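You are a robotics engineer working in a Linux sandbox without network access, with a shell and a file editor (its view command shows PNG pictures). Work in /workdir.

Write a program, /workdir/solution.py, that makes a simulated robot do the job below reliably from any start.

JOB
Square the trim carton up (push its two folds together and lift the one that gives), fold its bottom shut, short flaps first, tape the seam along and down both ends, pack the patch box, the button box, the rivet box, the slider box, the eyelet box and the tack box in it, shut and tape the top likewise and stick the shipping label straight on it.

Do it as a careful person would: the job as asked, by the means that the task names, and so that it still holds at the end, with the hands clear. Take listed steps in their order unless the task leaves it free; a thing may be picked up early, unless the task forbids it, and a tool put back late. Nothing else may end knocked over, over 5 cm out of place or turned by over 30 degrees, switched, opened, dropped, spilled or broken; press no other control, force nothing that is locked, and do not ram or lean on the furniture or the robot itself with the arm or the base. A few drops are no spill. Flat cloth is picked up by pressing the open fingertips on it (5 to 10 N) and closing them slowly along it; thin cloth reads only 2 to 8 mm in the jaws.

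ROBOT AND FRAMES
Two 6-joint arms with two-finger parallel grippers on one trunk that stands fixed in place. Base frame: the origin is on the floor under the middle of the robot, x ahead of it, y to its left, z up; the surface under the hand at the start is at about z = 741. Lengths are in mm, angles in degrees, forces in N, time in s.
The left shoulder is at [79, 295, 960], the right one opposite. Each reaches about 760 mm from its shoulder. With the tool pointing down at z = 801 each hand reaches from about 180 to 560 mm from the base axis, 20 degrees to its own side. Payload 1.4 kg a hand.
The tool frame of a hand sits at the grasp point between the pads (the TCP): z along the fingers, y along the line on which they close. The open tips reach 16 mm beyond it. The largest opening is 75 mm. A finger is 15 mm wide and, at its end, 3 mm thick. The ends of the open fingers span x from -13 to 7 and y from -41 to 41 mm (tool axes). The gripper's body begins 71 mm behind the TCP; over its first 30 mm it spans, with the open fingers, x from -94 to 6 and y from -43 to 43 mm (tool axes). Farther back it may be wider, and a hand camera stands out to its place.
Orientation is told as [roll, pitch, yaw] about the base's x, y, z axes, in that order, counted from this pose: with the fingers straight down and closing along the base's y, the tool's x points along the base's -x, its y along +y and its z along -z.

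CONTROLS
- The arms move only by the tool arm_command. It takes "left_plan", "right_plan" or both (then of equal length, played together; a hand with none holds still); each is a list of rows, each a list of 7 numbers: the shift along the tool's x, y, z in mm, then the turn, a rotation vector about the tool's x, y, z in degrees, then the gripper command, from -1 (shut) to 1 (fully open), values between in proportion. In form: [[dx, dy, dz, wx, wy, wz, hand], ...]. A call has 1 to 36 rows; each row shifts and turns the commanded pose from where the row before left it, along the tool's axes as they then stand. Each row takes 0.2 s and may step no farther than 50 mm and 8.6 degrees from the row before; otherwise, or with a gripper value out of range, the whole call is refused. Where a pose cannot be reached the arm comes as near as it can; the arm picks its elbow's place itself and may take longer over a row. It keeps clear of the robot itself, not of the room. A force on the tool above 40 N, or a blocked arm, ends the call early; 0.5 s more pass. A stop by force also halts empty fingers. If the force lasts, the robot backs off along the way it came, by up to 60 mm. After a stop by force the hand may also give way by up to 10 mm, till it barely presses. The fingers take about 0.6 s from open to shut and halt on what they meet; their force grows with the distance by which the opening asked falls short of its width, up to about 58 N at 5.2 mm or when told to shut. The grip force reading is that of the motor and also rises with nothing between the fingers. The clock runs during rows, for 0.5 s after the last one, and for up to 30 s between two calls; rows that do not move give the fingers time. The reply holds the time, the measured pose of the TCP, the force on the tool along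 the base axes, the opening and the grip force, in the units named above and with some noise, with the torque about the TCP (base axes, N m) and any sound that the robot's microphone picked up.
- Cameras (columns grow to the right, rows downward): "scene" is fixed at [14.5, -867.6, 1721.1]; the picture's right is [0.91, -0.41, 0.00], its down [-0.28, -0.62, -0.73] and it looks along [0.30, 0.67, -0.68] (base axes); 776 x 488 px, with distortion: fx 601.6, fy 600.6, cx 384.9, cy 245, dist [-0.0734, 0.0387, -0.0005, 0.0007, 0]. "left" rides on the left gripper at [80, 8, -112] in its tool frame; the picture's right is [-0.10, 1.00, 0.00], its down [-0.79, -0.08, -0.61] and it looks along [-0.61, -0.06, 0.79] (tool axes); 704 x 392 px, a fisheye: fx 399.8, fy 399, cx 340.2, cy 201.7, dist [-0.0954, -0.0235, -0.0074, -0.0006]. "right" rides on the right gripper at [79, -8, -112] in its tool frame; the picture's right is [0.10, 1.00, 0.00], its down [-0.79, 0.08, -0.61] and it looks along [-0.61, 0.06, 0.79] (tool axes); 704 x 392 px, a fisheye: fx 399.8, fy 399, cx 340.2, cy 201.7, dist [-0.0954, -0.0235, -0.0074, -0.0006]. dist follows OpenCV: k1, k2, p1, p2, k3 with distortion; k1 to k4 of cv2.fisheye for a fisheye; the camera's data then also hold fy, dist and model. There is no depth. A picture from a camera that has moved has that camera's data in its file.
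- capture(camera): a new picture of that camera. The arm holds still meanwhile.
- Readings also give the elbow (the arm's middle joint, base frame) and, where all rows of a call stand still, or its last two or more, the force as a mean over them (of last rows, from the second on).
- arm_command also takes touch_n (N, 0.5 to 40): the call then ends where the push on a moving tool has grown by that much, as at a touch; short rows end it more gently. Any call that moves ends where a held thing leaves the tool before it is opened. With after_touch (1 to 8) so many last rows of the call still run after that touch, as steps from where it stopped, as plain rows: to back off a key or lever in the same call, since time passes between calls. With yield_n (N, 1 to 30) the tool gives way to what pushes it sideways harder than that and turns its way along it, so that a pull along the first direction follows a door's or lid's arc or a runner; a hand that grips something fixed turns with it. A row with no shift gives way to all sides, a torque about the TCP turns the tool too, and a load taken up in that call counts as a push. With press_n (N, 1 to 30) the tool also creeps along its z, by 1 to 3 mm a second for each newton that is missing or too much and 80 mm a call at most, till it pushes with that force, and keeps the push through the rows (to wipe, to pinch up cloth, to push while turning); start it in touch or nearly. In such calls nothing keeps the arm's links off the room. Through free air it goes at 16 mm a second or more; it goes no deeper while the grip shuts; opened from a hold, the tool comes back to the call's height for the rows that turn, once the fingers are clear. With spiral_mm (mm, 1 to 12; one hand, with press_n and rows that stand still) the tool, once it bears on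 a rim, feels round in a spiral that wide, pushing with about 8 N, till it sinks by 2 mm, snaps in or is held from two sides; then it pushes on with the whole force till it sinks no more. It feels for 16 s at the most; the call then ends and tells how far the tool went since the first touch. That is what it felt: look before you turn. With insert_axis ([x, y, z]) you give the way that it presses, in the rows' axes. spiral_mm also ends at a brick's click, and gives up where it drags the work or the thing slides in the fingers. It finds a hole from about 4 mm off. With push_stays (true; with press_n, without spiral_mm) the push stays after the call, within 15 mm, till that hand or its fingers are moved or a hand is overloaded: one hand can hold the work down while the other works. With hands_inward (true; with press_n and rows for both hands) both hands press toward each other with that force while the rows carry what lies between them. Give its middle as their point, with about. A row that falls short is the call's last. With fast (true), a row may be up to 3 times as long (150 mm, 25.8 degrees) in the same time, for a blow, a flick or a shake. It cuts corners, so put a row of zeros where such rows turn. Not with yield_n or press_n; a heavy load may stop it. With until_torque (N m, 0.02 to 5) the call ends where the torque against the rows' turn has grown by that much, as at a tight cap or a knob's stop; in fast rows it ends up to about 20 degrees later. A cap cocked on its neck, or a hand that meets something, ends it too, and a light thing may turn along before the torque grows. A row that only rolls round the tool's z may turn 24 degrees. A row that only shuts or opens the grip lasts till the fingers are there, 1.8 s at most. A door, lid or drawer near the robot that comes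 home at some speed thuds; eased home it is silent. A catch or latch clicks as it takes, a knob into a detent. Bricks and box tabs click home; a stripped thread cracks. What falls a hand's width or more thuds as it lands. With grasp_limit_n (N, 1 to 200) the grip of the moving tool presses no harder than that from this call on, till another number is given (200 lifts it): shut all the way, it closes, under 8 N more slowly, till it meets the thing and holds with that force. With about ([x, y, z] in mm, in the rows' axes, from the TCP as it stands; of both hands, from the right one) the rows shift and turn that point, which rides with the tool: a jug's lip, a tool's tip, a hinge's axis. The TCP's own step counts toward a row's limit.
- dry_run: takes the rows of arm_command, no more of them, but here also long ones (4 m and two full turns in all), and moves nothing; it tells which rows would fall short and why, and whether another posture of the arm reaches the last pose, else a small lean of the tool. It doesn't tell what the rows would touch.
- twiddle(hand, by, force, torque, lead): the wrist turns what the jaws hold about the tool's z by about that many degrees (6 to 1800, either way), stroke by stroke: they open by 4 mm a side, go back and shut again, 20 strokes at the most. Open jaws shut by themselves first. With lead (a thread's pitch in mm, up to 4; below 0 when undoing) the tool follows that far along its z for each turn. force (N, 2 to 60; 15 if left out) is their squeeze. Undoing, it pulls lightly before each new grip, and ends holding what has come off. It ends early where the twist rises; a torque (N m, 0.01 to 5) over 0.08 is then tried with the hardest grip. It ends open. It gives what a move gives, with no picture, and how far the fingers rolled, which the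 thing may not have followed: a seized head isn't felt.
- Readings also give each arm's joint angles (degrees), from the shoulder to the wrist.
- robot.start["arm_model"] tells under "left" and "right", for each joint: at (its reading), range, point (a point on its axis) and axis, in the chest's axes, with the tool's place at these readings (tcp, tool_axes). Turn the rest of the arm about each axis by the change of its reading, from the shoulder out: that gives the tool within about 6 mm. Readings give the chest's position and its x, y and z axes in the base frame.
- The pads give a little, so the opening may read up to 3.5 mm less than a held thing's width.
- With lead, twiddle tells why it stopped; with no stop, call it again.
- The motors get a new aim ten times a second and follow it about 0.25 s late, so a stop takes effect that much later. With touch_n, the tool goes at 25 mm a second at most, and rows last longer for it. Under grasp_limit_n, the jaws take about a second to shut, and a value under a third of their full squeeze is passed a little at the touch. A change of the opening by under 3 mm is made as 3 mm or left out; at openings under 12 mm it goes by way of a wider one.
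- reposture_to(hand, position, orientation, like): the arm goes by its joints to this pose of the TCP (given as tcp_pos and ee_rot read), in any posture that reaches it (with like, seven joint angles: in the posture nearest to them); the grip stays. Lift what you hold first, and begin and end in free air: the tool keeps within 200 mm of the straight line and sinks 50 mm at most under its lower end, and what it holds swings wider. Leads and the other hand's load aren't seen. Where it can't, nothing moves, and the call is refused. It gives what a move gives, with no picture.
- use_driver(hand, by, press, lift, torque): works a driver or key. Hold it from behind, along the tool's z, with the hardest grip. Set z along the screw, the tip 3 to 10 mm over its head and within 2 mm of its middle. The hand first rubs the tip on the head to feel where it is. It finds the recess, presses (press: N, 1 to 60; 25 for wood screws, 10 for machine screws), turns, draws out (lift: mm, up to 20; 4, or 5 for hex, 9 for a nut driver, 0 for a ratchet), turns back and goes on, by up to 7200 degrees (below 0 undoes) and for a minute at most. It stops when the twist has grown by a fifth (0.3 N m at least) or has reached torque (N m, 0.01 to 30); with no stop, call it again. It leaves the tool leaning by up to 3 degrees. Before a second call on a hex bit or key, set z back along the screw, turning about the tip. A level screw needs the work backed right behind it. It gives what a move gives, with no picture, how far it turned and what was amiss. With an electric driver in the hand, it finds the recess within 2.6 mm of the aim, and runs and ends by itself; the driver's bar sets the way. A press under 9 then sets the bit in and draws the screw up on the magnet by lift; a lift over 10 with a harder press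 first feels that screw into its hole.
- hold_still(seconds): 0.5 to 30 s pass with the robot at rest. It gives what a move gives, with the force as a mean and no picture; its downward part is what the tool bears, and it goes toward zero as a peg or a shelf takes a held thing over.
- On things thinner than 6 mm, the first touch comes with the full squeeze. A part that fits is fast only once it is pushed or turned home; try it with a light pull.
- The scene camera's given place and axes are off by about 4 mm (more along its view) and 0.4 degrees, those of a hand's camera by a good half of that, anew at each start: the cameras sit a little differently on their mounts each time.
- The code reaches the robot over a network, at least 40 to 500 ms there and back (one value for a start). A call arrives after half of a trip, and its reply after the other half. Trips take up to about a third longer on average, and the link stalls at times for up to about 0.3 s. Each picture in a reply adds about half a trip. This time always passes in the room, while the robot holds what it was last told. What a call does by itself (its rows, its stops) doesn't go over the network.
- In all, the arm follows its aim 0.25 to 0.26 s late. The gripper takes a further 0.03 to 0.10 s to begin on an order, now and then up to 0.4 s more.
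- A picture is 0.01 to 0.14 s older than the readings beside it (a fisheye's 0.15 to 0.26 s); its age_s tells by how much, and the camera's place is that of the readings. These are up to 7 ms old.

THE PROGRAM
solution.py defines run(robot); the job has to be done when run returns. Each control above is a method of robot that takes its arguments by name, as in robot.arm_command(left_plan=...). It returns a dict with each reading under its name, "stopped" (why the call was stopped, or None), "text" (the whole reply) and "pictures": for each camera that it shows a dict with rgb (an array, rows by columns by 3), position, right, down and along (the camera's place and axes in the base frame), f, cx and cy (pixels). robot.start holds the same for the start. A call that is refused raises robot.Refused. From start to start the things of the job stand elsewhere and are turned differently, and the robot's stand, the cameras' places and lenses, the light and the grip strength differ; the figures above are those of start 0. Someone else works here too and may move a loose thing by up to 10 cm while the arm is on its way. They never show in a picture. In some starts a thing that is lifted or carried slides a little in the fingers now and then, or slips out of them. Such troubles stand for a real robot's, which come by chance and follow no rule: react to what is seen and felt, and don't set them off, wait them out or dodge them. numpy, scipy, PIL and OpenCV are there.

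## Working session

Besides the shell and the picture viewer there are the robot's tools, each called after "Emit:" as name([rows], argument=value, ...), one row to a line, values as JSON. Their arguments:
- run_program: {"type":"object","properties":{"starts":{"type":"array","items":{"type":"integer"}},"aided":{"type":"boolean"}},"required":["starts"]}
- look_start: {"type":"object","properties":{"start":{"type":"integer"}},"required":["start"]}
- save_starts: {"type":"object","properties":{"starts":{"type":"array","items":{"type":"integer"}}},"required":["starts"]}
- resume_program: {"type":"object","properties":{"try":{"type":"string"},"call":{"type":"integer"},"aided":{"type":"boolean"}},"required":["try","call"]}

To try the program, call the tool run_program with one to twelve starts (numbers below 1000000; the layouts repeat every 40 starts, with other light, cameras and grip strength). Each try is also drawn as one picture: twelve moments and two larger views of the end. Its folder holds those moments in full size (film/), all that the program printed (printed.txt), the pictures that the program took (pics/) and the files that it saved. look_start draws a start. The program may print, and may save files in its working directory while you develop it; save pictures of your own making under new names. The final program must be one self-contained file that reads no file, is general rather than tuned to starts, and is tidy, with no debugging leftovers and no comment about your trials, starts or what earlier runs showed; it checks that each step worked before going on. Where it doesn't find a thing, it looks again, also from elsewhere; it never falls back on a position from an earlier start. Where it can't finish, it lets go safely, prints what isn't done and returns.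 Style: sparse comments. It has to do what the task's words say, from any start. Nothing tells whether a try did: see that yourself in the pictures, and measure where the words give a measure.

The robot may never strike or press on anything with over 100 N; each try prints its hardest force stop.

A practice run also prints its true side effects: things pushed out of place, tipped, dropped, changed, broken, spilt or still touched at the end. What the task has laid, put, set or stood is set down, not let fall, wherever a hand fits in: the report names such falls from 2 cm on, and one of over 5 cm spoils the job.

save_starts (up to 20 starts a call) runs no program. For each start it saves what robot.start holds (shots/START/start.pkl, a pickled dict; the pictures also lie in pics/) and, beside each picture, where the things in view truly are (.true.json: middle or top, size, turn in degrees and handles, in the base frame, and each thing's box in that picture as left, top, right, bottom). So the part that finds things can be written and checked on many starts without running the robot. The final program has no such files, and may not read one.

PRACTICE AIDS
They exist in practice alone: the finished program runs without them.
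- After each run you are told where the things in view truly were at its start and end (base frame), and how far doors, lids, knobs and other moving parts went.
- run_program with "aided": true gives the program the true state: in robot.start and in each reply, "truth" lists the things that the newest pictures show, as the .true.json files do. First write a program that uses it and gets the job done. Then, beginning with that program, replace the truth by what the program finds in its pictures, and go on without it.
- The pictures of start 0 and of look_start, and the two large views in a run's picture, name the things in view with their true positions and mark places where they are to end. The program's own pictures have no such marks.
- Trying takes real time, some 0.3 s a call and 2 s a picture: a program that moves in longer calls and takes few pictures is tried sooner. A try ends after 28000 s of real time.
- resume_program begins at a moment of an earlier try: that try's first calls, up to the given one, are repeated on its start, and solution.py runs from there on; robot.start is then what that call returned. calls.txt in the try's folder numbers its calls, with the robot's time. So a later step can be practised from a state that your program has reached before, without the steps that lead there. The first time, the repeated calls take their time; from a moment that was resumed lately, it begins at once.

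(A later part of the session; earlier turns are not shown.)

View /workdir/runs/068_start12/film.png

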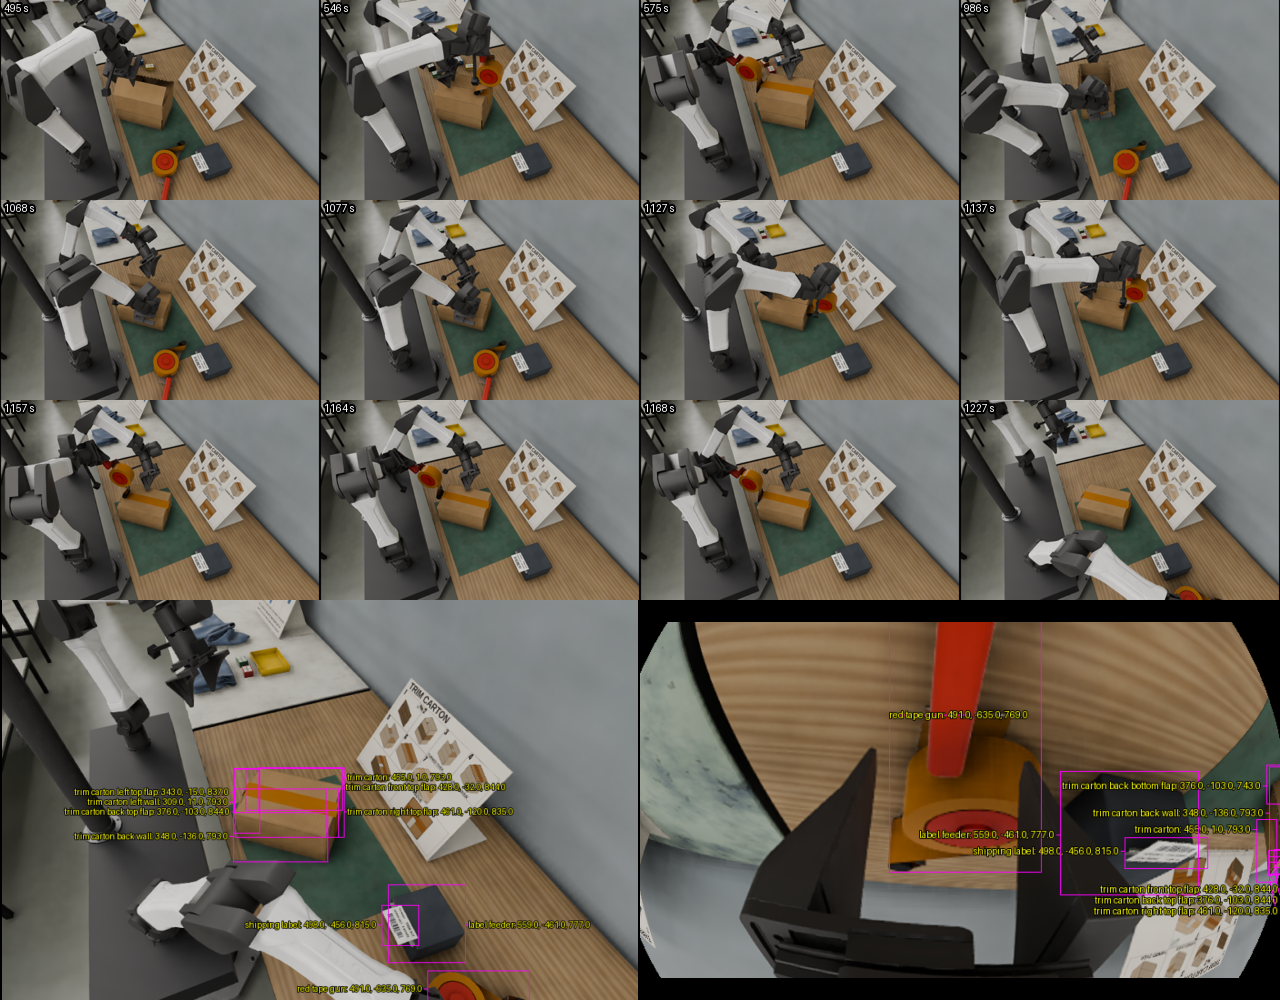

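```bash
cd /workdir && cat >> devlib.py <<'EOF'
def inspect(job, top=True):
    a, C = job.arms, job.carton
    for s, way in (("left", 1), ("right", -1)):
        at = C.top() + C.seam * way * 123 - EZ * 40; best = None
        for d, h, side, spin in itertools.product((140, 100, 60), (110, 170), (0, 60, -60, 120), (0, 40, -40, 80, -80, 120, -120)):
            q = a.gaze(s, at + C.seam * way * d + EZ * h + C.across * side, at, spin)
            if q is not None and a.kin[s].margin(q) > 5 and a.clearance({OTHER[s]: a.aim(OTHER[s]), s: q}, [s]) > 15: best = q; break
        if best is not None:
            a.travel(still=2, grip=OPEN, **{s: best}); keep("inspect", [a.picture(s)], C, way); a.travel(**{s: WATCH})
EOF
cat > t3.py <<'EOF'
def run(robot):
    job = mkjob(robot); inspect(job)
EOF
python3 mk.py t3.py 068_start12 s12 | tail
```

```text
resume 068_start12 749
mock ok, 14 s (cpu 0)
```

Emit:
resume_program(try="068_start12", call=749, aided=true)

```text
start 12: the program crashed; ended at 1183 s after 3 calls; force stops 6, the hardest at 58 N; side effects: tc gun on the floor; tc button was dropped, not set down; picture: runs/069_start12/film.png
truly, at the start (base frame, mm): trim carton middle [459.0, -84.0, 743.0], turned -83.0 degrees; patch box middle [545.0, 222.0, 758.0], turned -107.0 degrees; trim carton inside top [415.0, -89.0, 829.0], turned -83.0 degrees; button box middle [434.0, 199.0, 757.0], turned 160.0 degrees; rivet box middle [348.0, 204.0, 755.0], turned 75.0 degrees; slider box middle [401.0, 287.0, 755.0], turned -178.0 degrees; eyelet box middle [615.0, -11.0, 755.0], turned 99.0 degrees; tack box middle [625.0, 65.0, 755.0], turned -139.0 degrees; shipping label middle [498.0, -456.0, 815.0], turned -94.0 degrees; trim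 carton front bottom flap middle [366.0, -95.0, 743.0], turned to 0.0 degrees (shut 90.0, open 0.0); trim carton left bottom flap middle [365.0, -60.0, 750.0], turned to 0.0 degrees (shut 90.0, open 0.0); trim carton back bottom flap middle [387.0, -264.0, 753.0], turned to 0.0 degrees (shut 90.0, open 0.0); trim carton left wall middle [455.0, -49.0, 750.0], turned to 2.0 degrees (shut 90.0, open 0.0); trim carton right bottom flap middle [395.0, -298.0, 746.0], turned to -0.0 degrees (shut 90.0, open 0.0); trim carton back wall middle [480.0, -252.0, 753.0], turned to 178.0 degrees (shut 90.0, open 0.0); trim carton right wall middle [484.0, -287.0, 746.0], turned to 2.0 degrees (shut 90.0, open 0.0)
truly, at the end (base frame, mm): trim carton middle [469.0, -17.0, 794.0], turned -150.0 degrees; patch box middle [469.0, 131.0, 766.0], turned 95.0 degrees; button box middle [387.0, 114.0, 767.0], turned 30.0 degrees; rivet box middle [410.0, 403.0, 755.0], turned -75.0 degrees; slider box middle [431.0, 303.0, 755.0], turned -90.0 degrees; eyelet box middle [329.0, 303.0, 754.0], turned 180.0 degrees; shipping label middle [498.0, -456.0, 815.0], turned -94.0 degrees; trim carton right top flap middle [318.0, -2.0, 884.0], turned to 0.8 degrees (shut 90.0, open 0.0); trim carton back top flap middle [390.0, 111.0, 880.0], turned to 33.2 degrees (shut 90.0, open 0.0); trim carton right wall middle [318.0, -3.0, 794.0], turned to 87.9 degrees (shut 90.0, open 0.0); trim carton front top flap middle [469.0, -16.0, 888.0], turned to -0.1 degrees (shut 90.0, open 0.0); trim carton back wall middle [378.0, 131.0, 793.0], turned to 92.1 degrees (shut 90.0, open 0.0); trim carton right bottom flap middle [355.0, 19.0, 747.0], turned to 89.8 degrees (shut 90.0, open 0.0); trim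 carton back bottom flap middle [400.0, 93.0, 743.0], turned to 90.0 degrees (shut 90.0, open 0.0); trim carton left top flap middle [540.0, 125.0, 881.0], turned to -16.0 degrees (shut 90.0, open 0.0)
truly, parts that move: trim carton front bottom flap turns from 90 (shut) to 0 (open) degrees: 0 at the start, 0 to 90.4 on the way, 90 at the end; trim carton left bottom flap turns from 90 (shut) to 0 (open) degrees: 0 at the start, 0 to 95.6 on the way, 89.8 at the end; trim carton back bottom flap turns from 90 (shut) to 0 (open) degrees: 0 at the start, 0 to 90.5 on the way, 90 at the end; trim carton left wall turns from 90 (shut) to 0 (open) degrees: 2 at the start, 2 to 88 on the way, 88 at the end; trim carton right bottom flap turns from 90 (shut) to 0 (open) degrees: -0 at the start, -0 to 99.1 on the way, 89.8 at the end; trim carton back wall turns from 90 (shut) to 0 (open) degrees: 178 at the start, 92 to 178 on the way, 92.1 at the end; trim carton right wall turns from 90 (shut) to 0 (open) degrees: 2 at the start, 2 to 88 on the way, 87.9 at the end; trim carton front top flap turns from 90 (shut) to 0 (open) degrees: 1.9 at the start, -0.7 to 1.9 on the way, -0.1 at the end
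Traceback (most recent call last):
  File "solution.py", line 1575, in run
    job = mkjob(robot); inspect(job)
                        ~~~~~~~^^^^^
  File "solution.py", line 1573, in inspect
    a.travel(still=2, grip=OPEN, **{s: best}); keep("inspect", [a.picture(s)], C, way); a.travel(**{s: WATCH})
    ~~~~~~~~^^^^^^^^^^^^^^^^^^^^^^^^^^^^^^^^^
  File "solution.py", line 486, in travel
    if self.play({s: [(*self.kin[s].chain(curve(t)[s])[:2], grips[s]) for t in times] for s in goals}):
       ~~~~~~~~~^^^^^^^^^^^^^^^^^^^^^^^^^^^^^^^^^^^^^^^^^^^^^^^^^^^^^^^^^^^^^^^^^^^^^^^^^^^^^^^^^^^^^^
  File "solution.py", line 366, in play
    raise Failed("a pose is out of reach")
<run_path>.Failed: a pose is out of reach
```

```bash
cd /workdir && grep -n "^== 0" runs/060_start*/log.txt | cut -c1-100; cat > t3.py <<'EOF'
def run(robot):
    job = mkjob(robot); a = job.arms
    c, R = job.label
    for eye, spin in ((c + R @ V(150, 0, 40), 0), (c + R @ V(110, -110, 40), 0), (c + R @ V(80, 0, 130), 0), (c + R @ V(60, 140, 40), 0)):
        for spin in (0, 30, -30, 60, -60, 90, -90, 180):
            q = a.gaze("right", eye, c, spin)
            if q is not None and a.clearance({"left": a.aim("left"), "right": q}, ["right"]) > 10:
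                a.travel(right=q, still=2); a.picture("right"); break
        else: print("no", eye)
    L = job.table.leaflet[1][0] - V(100, 0, 0)
    a.travel(right=PARK)
    for s in SIDES:
        q = a.gaze(s, L + V(-210, 60, 130), L + V(0, 60, 0))
        if q is not None: a.travel(still=2, **{s: q}); a.picture(s); break
EOF
python3 mk.py t3.py 060_start7 s0 | tail
```

```text
runs/060_start0/log.txt:3:== 0 look the table over: call 30, t=43 (real 65)
runs/060_start12/log.txt:3:== 0 look the table over: call 30, t=46 (real 70)
runs/060_start5/log.txt:3:== 0 look the table over: call 30, t=49 (real 71)
runs/060_start7/log.txt:3:== 0 look the table over: call 30, t=51 (real 73)
resume 060_start7 30
mock ok, 21 s (cpu 0)
```

Emit:
resume_program(try="060_start7", call=30, aided=true)

```text
start 7: the program ran to its end; ended at 75 s after 9 calls; force stops 0; side effects: none; picture: runs/070_start7/film.png
truly, at the start (base frame, mm): trim carton middle [406.0, -35.0, 743.0], turned -93.0 degrees; patch box middle [633.0, 15.0, 759.0], turned -124.0 degrees; trim carton inside top [361.0, -33.0, 829.0], turned -93.0 degrees; button box middle [359.0, 185.0, 757.0], turned 148.0 degrees; rivet box middle [633.0, 206.0, 755.0], turned -108.0 degrees; slider box middle [594.0, 301.0, 755.0], turned -48.0 degrees; eyelet box middle [635.0, -131.0, 754.0], turned 81.0 degrees; tack box middle [361.0, 346.0, 754.0], turned 72.0 degrees; shipping label middle [516.0, -414.0, 815.0], turned -85.0 degrees; trim carton front bottom flap middle [312.0, -30.0, 743.0], turned to 0.0 degrees (shut 90.0, open 0.0); trim carton left bottom flap middle [318.0, 5.0, 750.0], turned to 0.0 degrees (shut 90.0, open 0.0); trim carton left wall middle [408.0, 1.0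, 750.0], turned to 2.0 degrees (shut 90.0, open 0.0); trim carton back bottom flap middle [305.0, -200.0, 753.0], turned to 0.0 degrees (shut 90.0, open 0.0); trim carton back wall middle [398.0, -204.0, 753.0], turned to 178.0 degrees (shut 90.0, open 0.0); trim carton right bottom flap middle [307.0, -235.0, 746.0], turned to -0.0 degrees (shut 90.0, open 0.0); trim carton right wall middle [397.0, -240.0, 746.0], turned to 2.0 degrees (shut 90.0, open 0.0)
truly, at the end (base frame, mm): trim carton middle [406.0, -35.0, 743.0], turned -93.0 degrees; patch box middle [633.0, 15.0, 759.0], turned -124.0 degrees; trim carton inside top [361.0, -33.0, 829.0], turned -93.0 degrees; button box middle [359.0, 185.0, 757.0], turned 148.0 degrees; rivet box middle [633.0, 206.0, 755.0], turned -108.0 degrees; slider box middle [594.0, 301.0, 755.0], turned -48.0 degrees; eyelet box middle [635.0, -131.0, 754.0], turned 81.0 degrees; tack box middle [361.0, 346.0, 754.0], turned 72.0 degrees; shipping label middle [516.0, -414.0, 815.0], turned -85.0 degrees; trim carton left bottom flap middle [318.0, 5.0, 750.0], turned to 0.0 degrees (shut 90.0, open 0.0); trim carton front bottom flap middle [312.0, -30.0, 743.0], turned to 0.0 degrees (shut 90.0, open 0.0); trim carton left wall middle [408.0, 1.0, 750.0], turned to 2.0 degrees (shut 90.0, open 0.0); red tape gun middle [503.0, -584.0, 769.0], turned 5.0 degrees; trim carton left top flap middle [497.0, -3.0, 750.0], turned to 0.0 degrees (shut 90.0, open 0.0); trim carton front top flap middle [500.0, -39.0, 743.0], turned to 0.0 degrees (shut 90.0, open 0.0)
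truly, parts that move: trim carton front bottom flap turns from 90 (shut) to 0 (open) degrees: 0 at the start, 0 to 0 on the way, 0 at the end; trim carton left bottom flap turns from 90 (shut) to 0 (open) degrees: 0 at the start, 0 to 0 on the way, 0 at the end; trim carton left wall turns from 90 (shut) to 0 (open) degrees: 2 at the start, 2 to 2 on the way, 2 at the end; trim carton back bottom flap turns from 90 (shut) to 0 (open) degrees: 0 at the start, 0 to 0 on the way, 0 at the end; trim carton back wall turns from 90 (shut) to 0 (open) degrees: 178 at the start, 178 to 178 on the way, 178 at the end; trim carton right bottom flap turns from 90 (shut) to 0 (open) degrees: -0 at the start, -0 to -0 on the way, -0 at the end; trim carton right wall turns from 90 (shut) to 0 (open) degrees: 2 at the start, 2 to 2 on the way, 2 at the end; trim carton front top flap turns from 90 (shut) to 0 (open) degrees: 0 at the start, 0 to 0 on the way, 0 at the end
```

```bash
cd /workdir && cat runs/070_start7/log.txt; python3 vw.py 70:7 2 1.3 None; ls runs/070_start7/pics
```

```text
039_right.json
039_right.png
041_right.json
041_right.png
044_right.json
044_right.png
047_right.json
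047_right.png
050_right.json
050_right.png
```

View /workdir/tmp/m.png

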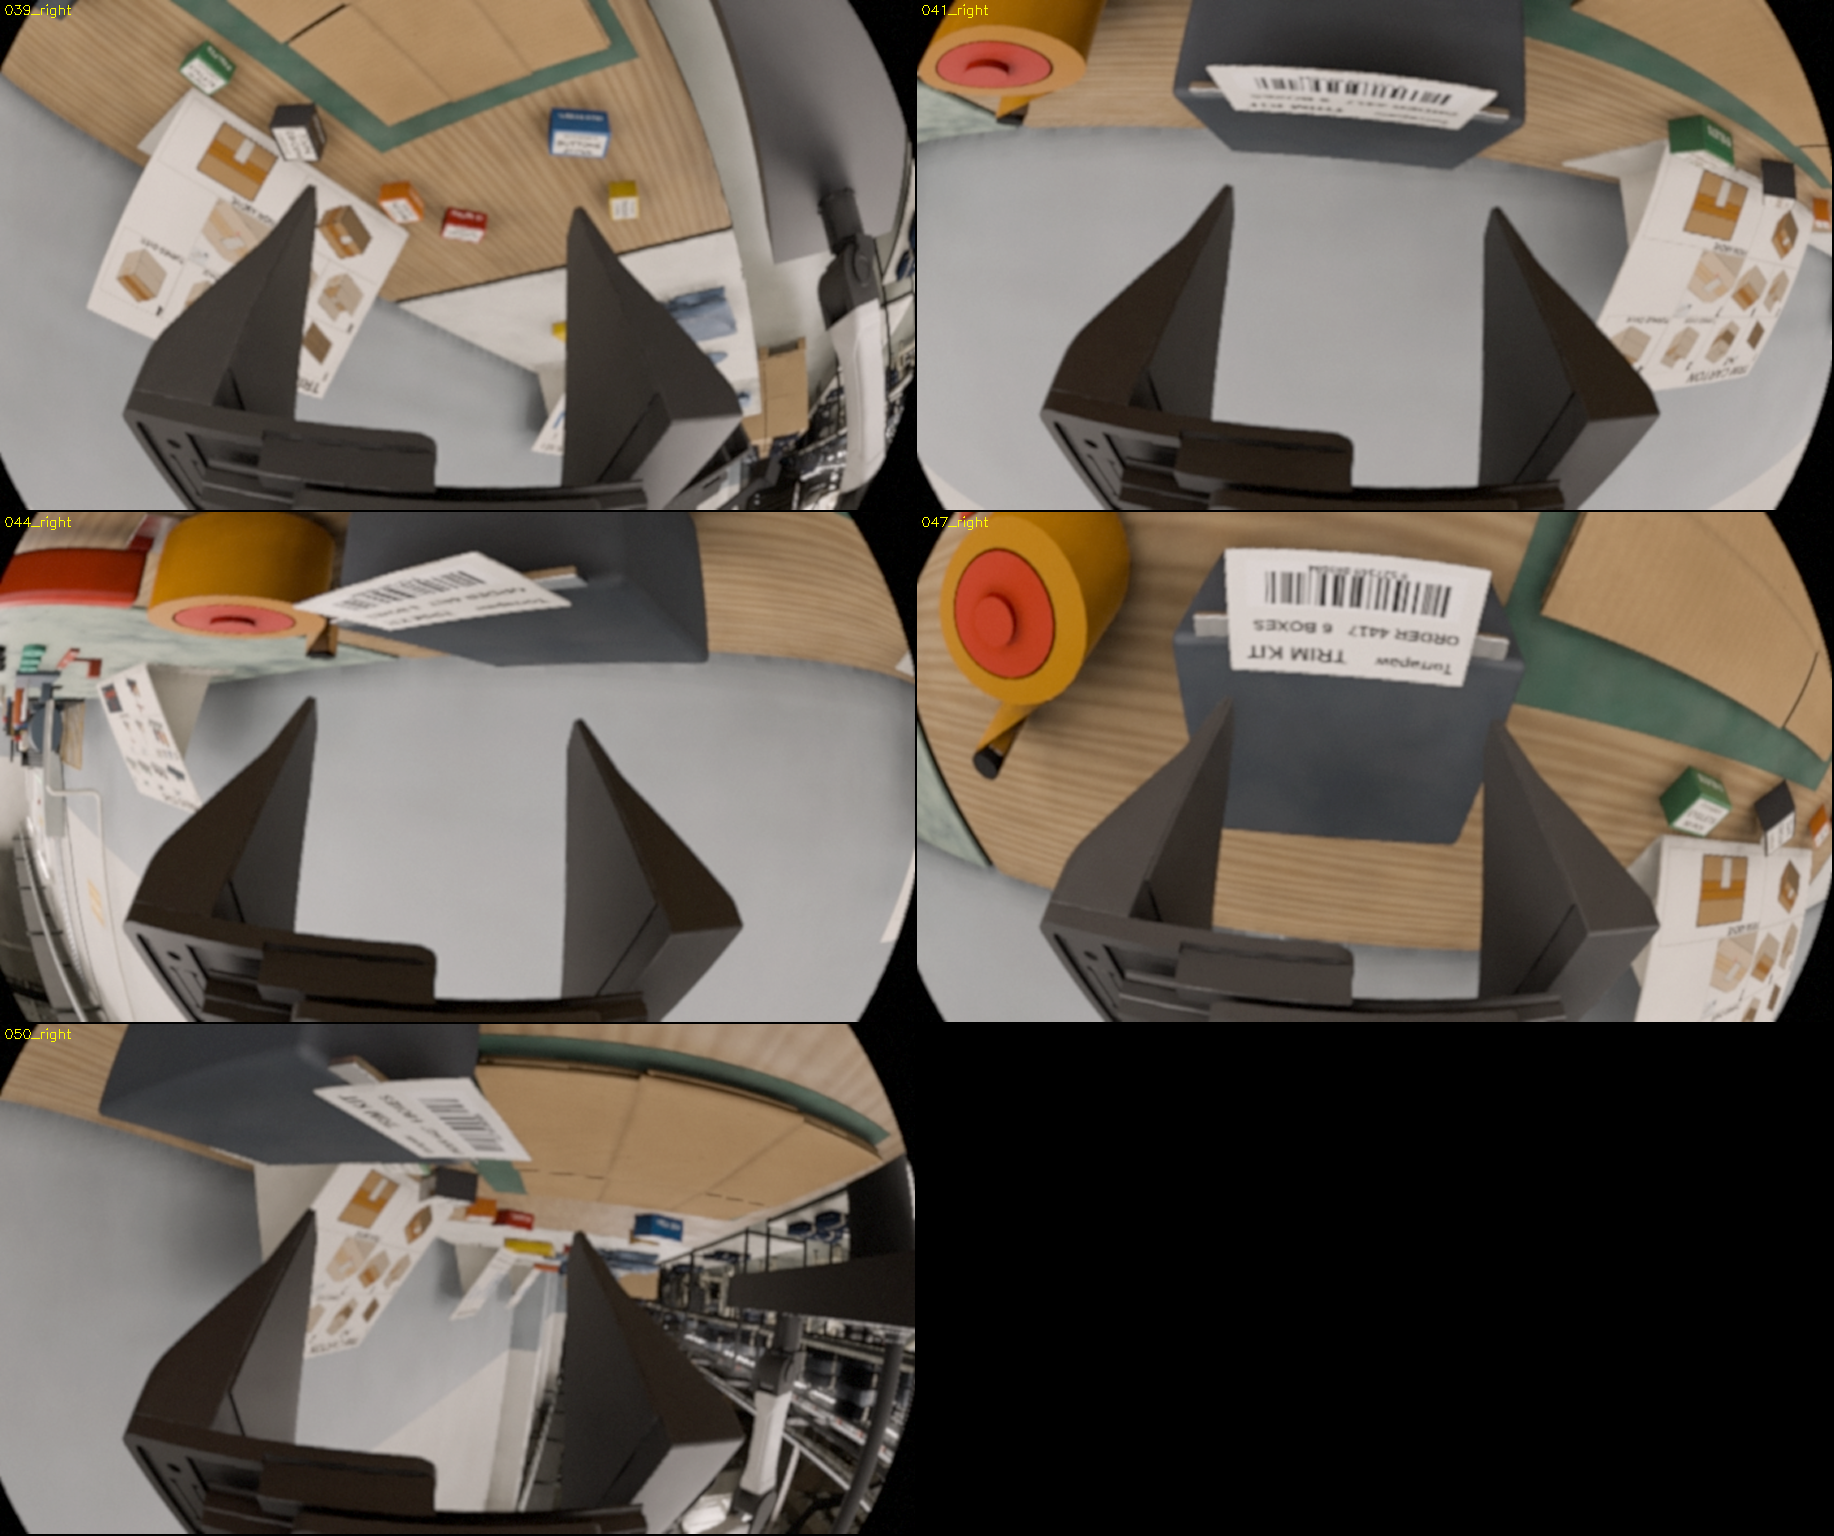

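```bash
cd /workdir && cat > tmp/t.py <<'EOF'
import cv2,glob,numpy as np,pickle
# find the largest view of the leaflet among dumps: use known close pictures
ims=[]
i=cv2.imread('/workdir/runs/070_start7/pics/039_right.png'); i=cv2.rotate(i[50:320,50:330],cv2.ROTATE_180); ims.append(cv2.resize(i,None,fx=3,fy=3,interpolation=cv2.INTER_CUBIC))
i=cv2.imread(sorted(glob.glob('/workdir/runs/062_start12/pics/*scene.png'))[0]); i=i[85:330,425:620]; ims.append(cv2.resize(i,None,fx=810/245,fy=810/245,interpolation=cv2.INTER_CUBIC))
cv2.imwrite('/workdir/tmp/m.png',np.hstack([x[:810] for x in ims]))
EOF
python3 tmp/t.py
```

```text
(no output)
```

View /workdir/tmp/m.png

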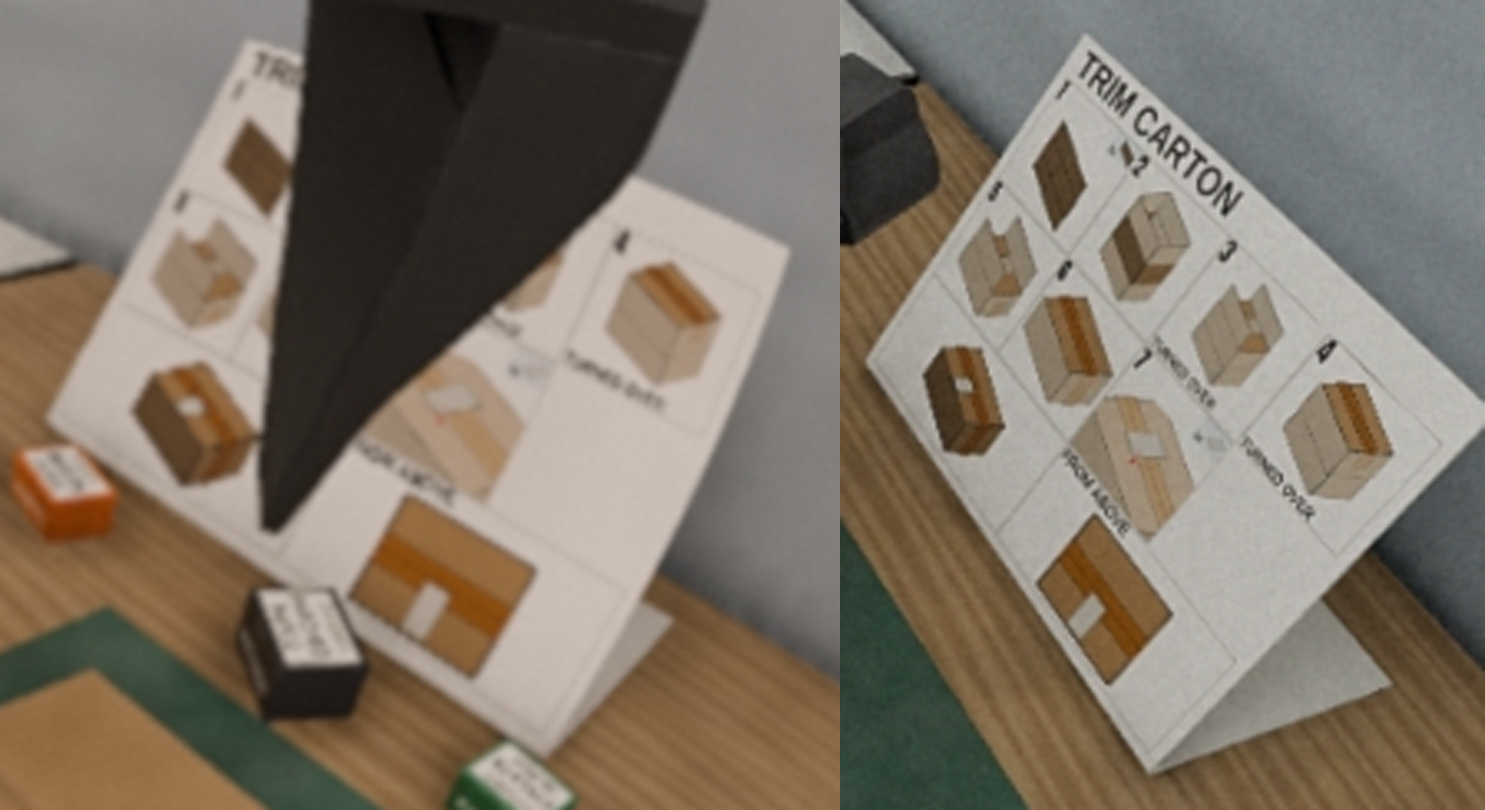

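```bash
cd /workdir && cat > tmp/t.py <<'EOF'
exec(open('/workdir/tmp/env.py').read())
import io,contextlib
def label_grip(label, side, pitch, flip):
    centre, R = label
    ahead = rz(side) @ -R[:, 0]
    H = axes(ahead * cos(pitch) - EZ * sin(pitch), np.cross(EZ, ahead) * flip)
    return centre + R @ V(9, 0.45 * side, 0) - H @ TIP, H
for s in range(0,20):
    job=world(s); a=job.arms; job.boxes={}; job.mind_boxes()
    C=Carton((0,0,0),upright(50),90,[90]*8).rested((405,job.aside-55),upright(50)); job.expect(C)
    c,R=job.label; a.room['feeder']=[block(V(*c[:2],TABLE+36)-R[:,0]*61,(55,55,36),R)]
    out=[]
    with a.supposing(opening(20),'table'):
      a.room['table']=[block((700,0,TABLE-100),(560,1500,100))]
      for pitch in (0,10,20,30):
        best=(-99,)
        for side in range(-45,46,15):
            for flip in (1,-1):
                g=label_grip(job.label,side,pitch,flip)
                e=a.ease('right',[g,back(g,50),raised(back(g,30),40)])
                if e>best[0]: best=(round(e),side,flip)
        out.append('p%d %s'%(pitch,best))
    print('L',s,I(c[:2]),'%.0f'%heading(-R[:,0]),' '.join(out))
job=world(7); a=job.arms; job.boxes={}; job.mind_boxes()
for yaw in (50,70):
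  C=Carton((0,0,0),upright(yaw),90,[90]*8).rested((405,-55),upright(yaw)); job.expect(C)
  for way in (1,-1):
    for pitch in (25,35,45):
      row=[]
      for flip in (1,-1):
        for side in range(-45,46,15):
            L=(C.top()+C.across*42+EZ*8, np.column_stack([C.seam*way,C.across*way,EZ]))
            g=label_grip(L,side,pitch,flip)
            with a.supposing(opening(10),'carton'): row.append(round(a.ease('right',[g,back(g,40),raised(g,40)])))
      if max(row)>-50: print('C',yaw,way,pitch,row)
EOF
python3 tmp/t.py | grep -v search
```

```text
L 0 613,-339 -23 p0 (-13, 0, -1) p10 (3, 0, -1) p20 (31, 0, -1) p30 (32, 0, -1)
L 1 567,-272 -1 p0 (-28, 15, 1) p10 (5, 45, -1) p20 (17, 30, 1) p30 (30, 0, -1)
L 2 538,-352 -4 p0 (-20, -30, -1) p10 (-5, 30, -1) p20 (20, 15, 1) p30 (29, 15, 1)
L 3 643,-463 27 p0 (3, -15, 1) p10 (24, -15, 1) p20 (33, -15, 1) p30 (32, 0, 1)
L 4 528,-514 10 p0 (-11, 15, -1) p10 (3, 0, -1) p20 (25, -15, 1) p30 (32, 0, 1)
L 5 582,-309 7 p0 (-20, 15, 1) p10 (9, 30, -1) p20 (18, 15, 1) p30 (32, 0, 1)
L 6 523,-462 2 p0 (-10, 15, 1) p10 (20, 15, 1) p20 (29, 15, 1) p30 (33, 0, 1)
L 7 516,-414 5 p0 (-16, 15, 1) p10 (14, 15, 1) p20 (30, 15, 1) p30 (31, 0, 1)
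L 8 450,-415 -0 p0 (-16, 30, 1) p10 (2, 15, 1) p20 (27, 15, 1) p30 (30, 15, 1)
L 9 571,-299 -26 p0 (-23, 45, 1) p10 (-8, 45, 1) p20 (19, 45, 1) p30 (30, 15, -1)
L 10 529,-416 8 p0 (-16, 15, 1) p10 (2, 15, -1) p20 (25, 0, 1) p30 (32, 0, 1)
L 11 449,-405 2 p0 (-16, 30, 1) p10 (2, 15, 1) p20 (26, 15, 1) p30 (30, 15, 1)
L 12 498,-456 -4 p0 (-6, 30, 1) p10 (9, 15, 1) p20 (33, 15, 1) p30 (29, 15, 1)
L 13 558,-303 -6 p0 (-23, -15, -1) p10 (6, 45, -1) p20 (17, 30, 1) p30 (29, 15, 1)
L 14 450,-465 -0 p0 (-10, 30, 1) p10 (14, 15, 1) p20 (23, 15, 1) p30 (30, 15, 1)
L 15 540,-513 10 p0 (-18, 15, -1) p10 (4, 0, -1) p20 (26, -15, 1) p30 (32, 0, 1)
L 16 483,-465 2 p0 (-15, 15, 1) p10 (18, 15, 1) p20 (25, 15, 1) p30 (31, 0, 1)
L 17 671,-459 -28 p0 (11, -15, -1) p10 (29, -15, -1) p20 (34, 0, -1) p30 (32, 0, -1)
L 18 516,-362 8 p0 (-22, 15, 1) p10 (2, 15, 1) p20 (27, 15, 1) p30 (29, 15, 1)
L 19 580,-399 13 p0 (-14, 0, 1) p10 (10, 15, -1) p20 (33, 0, 1) p30 (32, 0, 1)
C 50 1 25 [-99, -34, -15, -38, -57, -31, -1, -99, -99, -26, 7, 21, 23, 19]
C 50 1 35 [-99, -20, -27, -49, -62, -31, -4, -99, -99, -11, 16, 31, 34, 26]
C 50 1 45 [-31, -20, -36, -56, -55, -30, -5, -99, -99, -1, 20, 41, 44, 35]
C 50 -1 25 [21, 2, -29, -99, -99, -99, -99, -63, -31, -12, -34, -99, -99, -99]
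C 50 -1 35 [31, 11, -13, -99, -99, -99, -99, -59, -43, -23, -21, -99, -99, -99]
C 50 -1 45 [36, 17, -3, -99, -99, -99, -99, -62, -51, -32, -17, -29, -99, -99]
C 70 1 25 [-26, -24, -54, -49, -13, 0, -3, -99, -13, 21, 21, 28, 14, 1]
C 70 1 35 [-17, -36, -62, -46, -16, 7, 6, -99, -1, 27, 32, 37, 22, 10]
C 70 1 45 [-26, -44, -61, -42, -17, 6, 18, -23, 6, 29, 42, 45, 31, 21]
C 70 -1 25 [-14, -99, -99, -99, -99, -99, -99, -20, -23, -99, -99, -99, -99, -99]
C 70 -1 35 [-2, -99, -99, -99, -99, -99, -99, -31, -15, -33, -99, -99, -99, -99]
C 70 -1 45 [6, -16, -99, -99, -99, -99, -99, -41, -24, -18, -99, -99, -99, -99]
```

```bash
cd /workdir && cat >> src/e_grips.py <<'EOF'
EOF
python3 - <<'EOF'
exec(open('/workdir/tmp/ed.py').read())
sub('src/e_grips.py','''def nip(carton):''','''def label_grip(label, side, pitch):
    """One finger over the label's free edge and one under it."""
    centre, R = label
    ahead = turn(R[:, 2], side) @ -R[:, 0]
    H = axes(ahead * cos(pitch) - R[:, 2] * sin(pitch), np.cross(ahead, R[:, 2]))
    return centre + R @ V(9, 0.3 * side, 0) - H @ TIP, H


def nip(carton):''')
EOF
cat > t3.py <<'EOF'
def tl(job, text, cams=("right", "left")):
    for c in cams: job.arms.picture(c)
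    t = REC.cur.get("shipping label"); print("#%d" % REC.n, text, t and {k: v for k, v in t.items() if k not in ("name", "box")}, I(job.arms.point("right", TIP)), job.arms.width("right"))
def run(robot):
    job = mkjob(robot); a = job.arms
    c, R = job.label
    a.room["feeder"] = [block(V(*c[:2], TABLE + 36) - R[:, 0] * 61, (55, 55, 36), R)]
    g = label_grip(job.label, 15, 25)
    out = lambda d, up=0: (g[0] + R[:, 0] * d + EZ * up, g[1])
    a.travel(right=out(50), grip=opening(30), still=2)
    for eye in (V(470, -230, 880), V(450, -200, 900), V(450, -150, 920)):
        q = next((q for q in (a.gaze("left", eye, c, spin) for spin in (0, 30, -30, 60, -60, 90, -90)) if q is not None and a.clearance({"left": q, "right": a.aim("right")}, ["left"]) > 15), None)
        if q is not None: a.travel(left=q, still=2); break
    a.reach("right", out(25), 3)
    a.reach("right", g, 2)
    tl(job, "around")
    a.jaws("right", SHUT, grasp_limit_n=200)
    tl(job, "shut")
    a.go(right=out(4, 12), step=4)
    tl(job, "up")
    a.go(right=out(15, 30), step=6)
    tl(job, "off")
    a.go(right=out(40, 60), step=12)
    tl(job, "away", ("right", "left", "scene"))
EOF
python3 mk.py t3.py 060_start7 s0 | tail
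```

```text
after call 30 Traceback (most recent call last):
  File "/workdir/mk.py", line 88, in <module>
    m = Mock(); M["run"](m); print("mock ok, %.0f s (cpu %.0f)" % (m.t, time.time() - t0))
  File "/built.py", line 1591, in run
    a.travel(right=out(50), grip=opening(30), still=2)
  File "/built.py", line 468, in travel
    raise Failed("a pose is out of reach")
Failed: a pose is out of reach
```

```bash
cd /workdir && cat > tmp/t.py <<'EOF'
exec(open('/workdir/tmp/env.py').read())
def label_grip(label, side, pitch, flip):
    centre, R = label
    ahead = rz(side) @ -R[:, 0]
    H = axes(ahead * cos(pitch) - EZ * sin(pitch), np.cross(EZ, ahead) * flip)
    return centre + R @ V(9, 0.3 * side, 0) - H @ TIP, H
SD=list(range(-45,46,15))
for s in (0,1,3,7,8,9,13,15,17):
    job=world(s); a=job.arms; job.boxes={}; job.mind_boxes()
    C=Carton((0,0,0),upright(50),90,[90]*8).rested((405,job.aside-55),upright(50)); job.expect(C)
    c,R=job.label; a.room['feeder']=[block(V(*c[:2],TABLE+36)-R[:,0]*61,(55,55,36),R)]
    with a.supposing(opening(20)):
      for pitch in (25,35):
        row=[]
        for flip in (1,-1):
            for side in SD:
                g=label_grip(job.label,side,pitch,flip)
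                row.append(a.ease('right',[g,(g[0]+R[:,0]*40,g[1]),(g[0]+R[:,0]*30+EZ*40,g[1])]))
        print('L%2d'%s,I(c[:2]),'%3.0f'%heading(-R[:,0]),'p',pitch,' '.join('%3d'%x for x in row[:7]),'|',' '.join('%3d'%x for x in row[7:]))
job=world(7); a=job.arms; job.boxes={}; job.mind_boxes()
for yaw,place in ((50,(405,-55)),(50,(450,-120)),(90,(430,-80)),(20,(420,-40)),(0,(420,0)),(-30,(420,0))):
  C=Carton((0,0,0),upright(yaw),90,[90]*8).rested(place,upright(yaw)); job.expect(C)
  for way in (1,-1):
    for pitch in (35,):
      row=[]
      for flip in (1,-1):
        for side in SD:
            L=(C.top()+C.across*42+EZ*8, np.column_stack([C.seam*way,C.across*way,EZ]))
            g=label_grip(L,side,pitch,flip)
            with a.supposing(opening(10),'carton'): row.append(round(a.ease('right',[g,back(g,40),raised(g,40)])))
      if max(row)>0: print('C %3d %s %2d'%(yaw,place,way),' '.join('%3d'%x for x in row[:7]),'|',' '.join('%3d'%x for x in row[7:]))
EOF
python3 tmp/t.py | grep -v search
```

```text
L 0 613,-339 -23 p 25 -53 -19   1  15  25  29  19 |  12  26  17  34  29  21  10
L 0 613,-339 -23 p 35 -52 -25  -3  12  25  26  20 |   2  26  27  30  28  20   6
L 1 567,-272  -1 p 25 -21 -15 -14   6  24  28  19 | -23 -17 -14  20  17  10  -6
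L 1 567,-272  -1 p 35 -26  -4  12  26  27  26  20 |  20   1 -10  30  20   6 -12
L 3 643,-463  27 p 25  26  30  31  28 -99 -99 -99 |  19  19   7  -8 -34 -99 -99
L 3 643,-463  27 p 35  26  27  28  30 -99 -99 -99 |  20  17   3 -14 -38 -99 -99
L 7 516,-414   5 p 25   9  10  14  28  31  24  19 |  19  17  10  14  -1 -26 -62
L 7 516,-414   5 p 35   5  20  25  30  27  26  20 |  20  25  22  11  -6 -30 -60
L 8 450,-415  -0 p 25   5  -6   0  14  26  23  19 |  19   8  -4  -2  -1 -29 -60
L 8 450,-415  -0 p 35   0   6   9  18  27  26  20 |  20  14   8   7  -6 -32 -63
L 9 571,-299 -26 p 25 -59 -38  -9 -15  -3  20  19 |   5  -8 -21  -5  10  19  15
L 9 571,-299 -26 p 35 -63 -41 -15   3  18  26  20 |  11  26  27  11  12  26  13
L13 558,-303  -6 p 25 -25 -14 -11  15  21  28  19 | -20 -12   2  19  15  11  -5
L13 558,-303  -6 p 35 -30  -6  10  25  27  26  20 |  20  19   7  30  21   7 -10
L15 540,-513  10 p 25  20  25  31  28  23  21 -99 |  19  21  14   0 -22 -58 -42
L15 540,-513  10 p 35  20  27  28  30  27  26 -99 |  20  24  11  -5 -27 -55 -50
L17 671,-459 -28 p 25 -68  -8   8  19  28  28  19 | -99  -9  31  34  27  17   6
L17 671,-459 -28 p 35 -68 -20   4  17  27  26  20 | -99  15  27  30  27  15   1
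C  50 (405, -55)  1 -99 -19 -27 -49 -62 -31  -4 | -99 -99 -10  16  31  34  28
C  50 (405, -55) -1  31  11 -14 -99 -99 -99 -99 | -59 -43 -23 -21 -99 -99 -99
C  50 (450, -120)  1 -27 -23 -44 -61 -36  -9   8 | -99 -22   9  31  33  33  19
C  50 (450, -120) -1  16 -10 -99 -99 -99 -99 -99 | -49 -28 -18 -99 -99 -99 -99
C  90 (430, -80)  1 -56 -52 -22   2  13  16  25 |  18  31  36  31  19  13   9
C  20 (420, -40)  1 -99 -99 -99 -29 -24 -44 -60 | -99 -99 -99 -99 -27   7  31
C  20 (420, -40) -1  30  35  31  17 -14 -99 -99 |  -1 -26 -56 -53 -30 -22 -99
C   0 (420, 0) -1  19  28  42  34  31   3 -99 |  18  14  -5 -30 -60 -49 -26
C -30 (420, 0) -1  -3  16  24  32  45  35  31 |  44  32  24  16  -2 -26 -56
```

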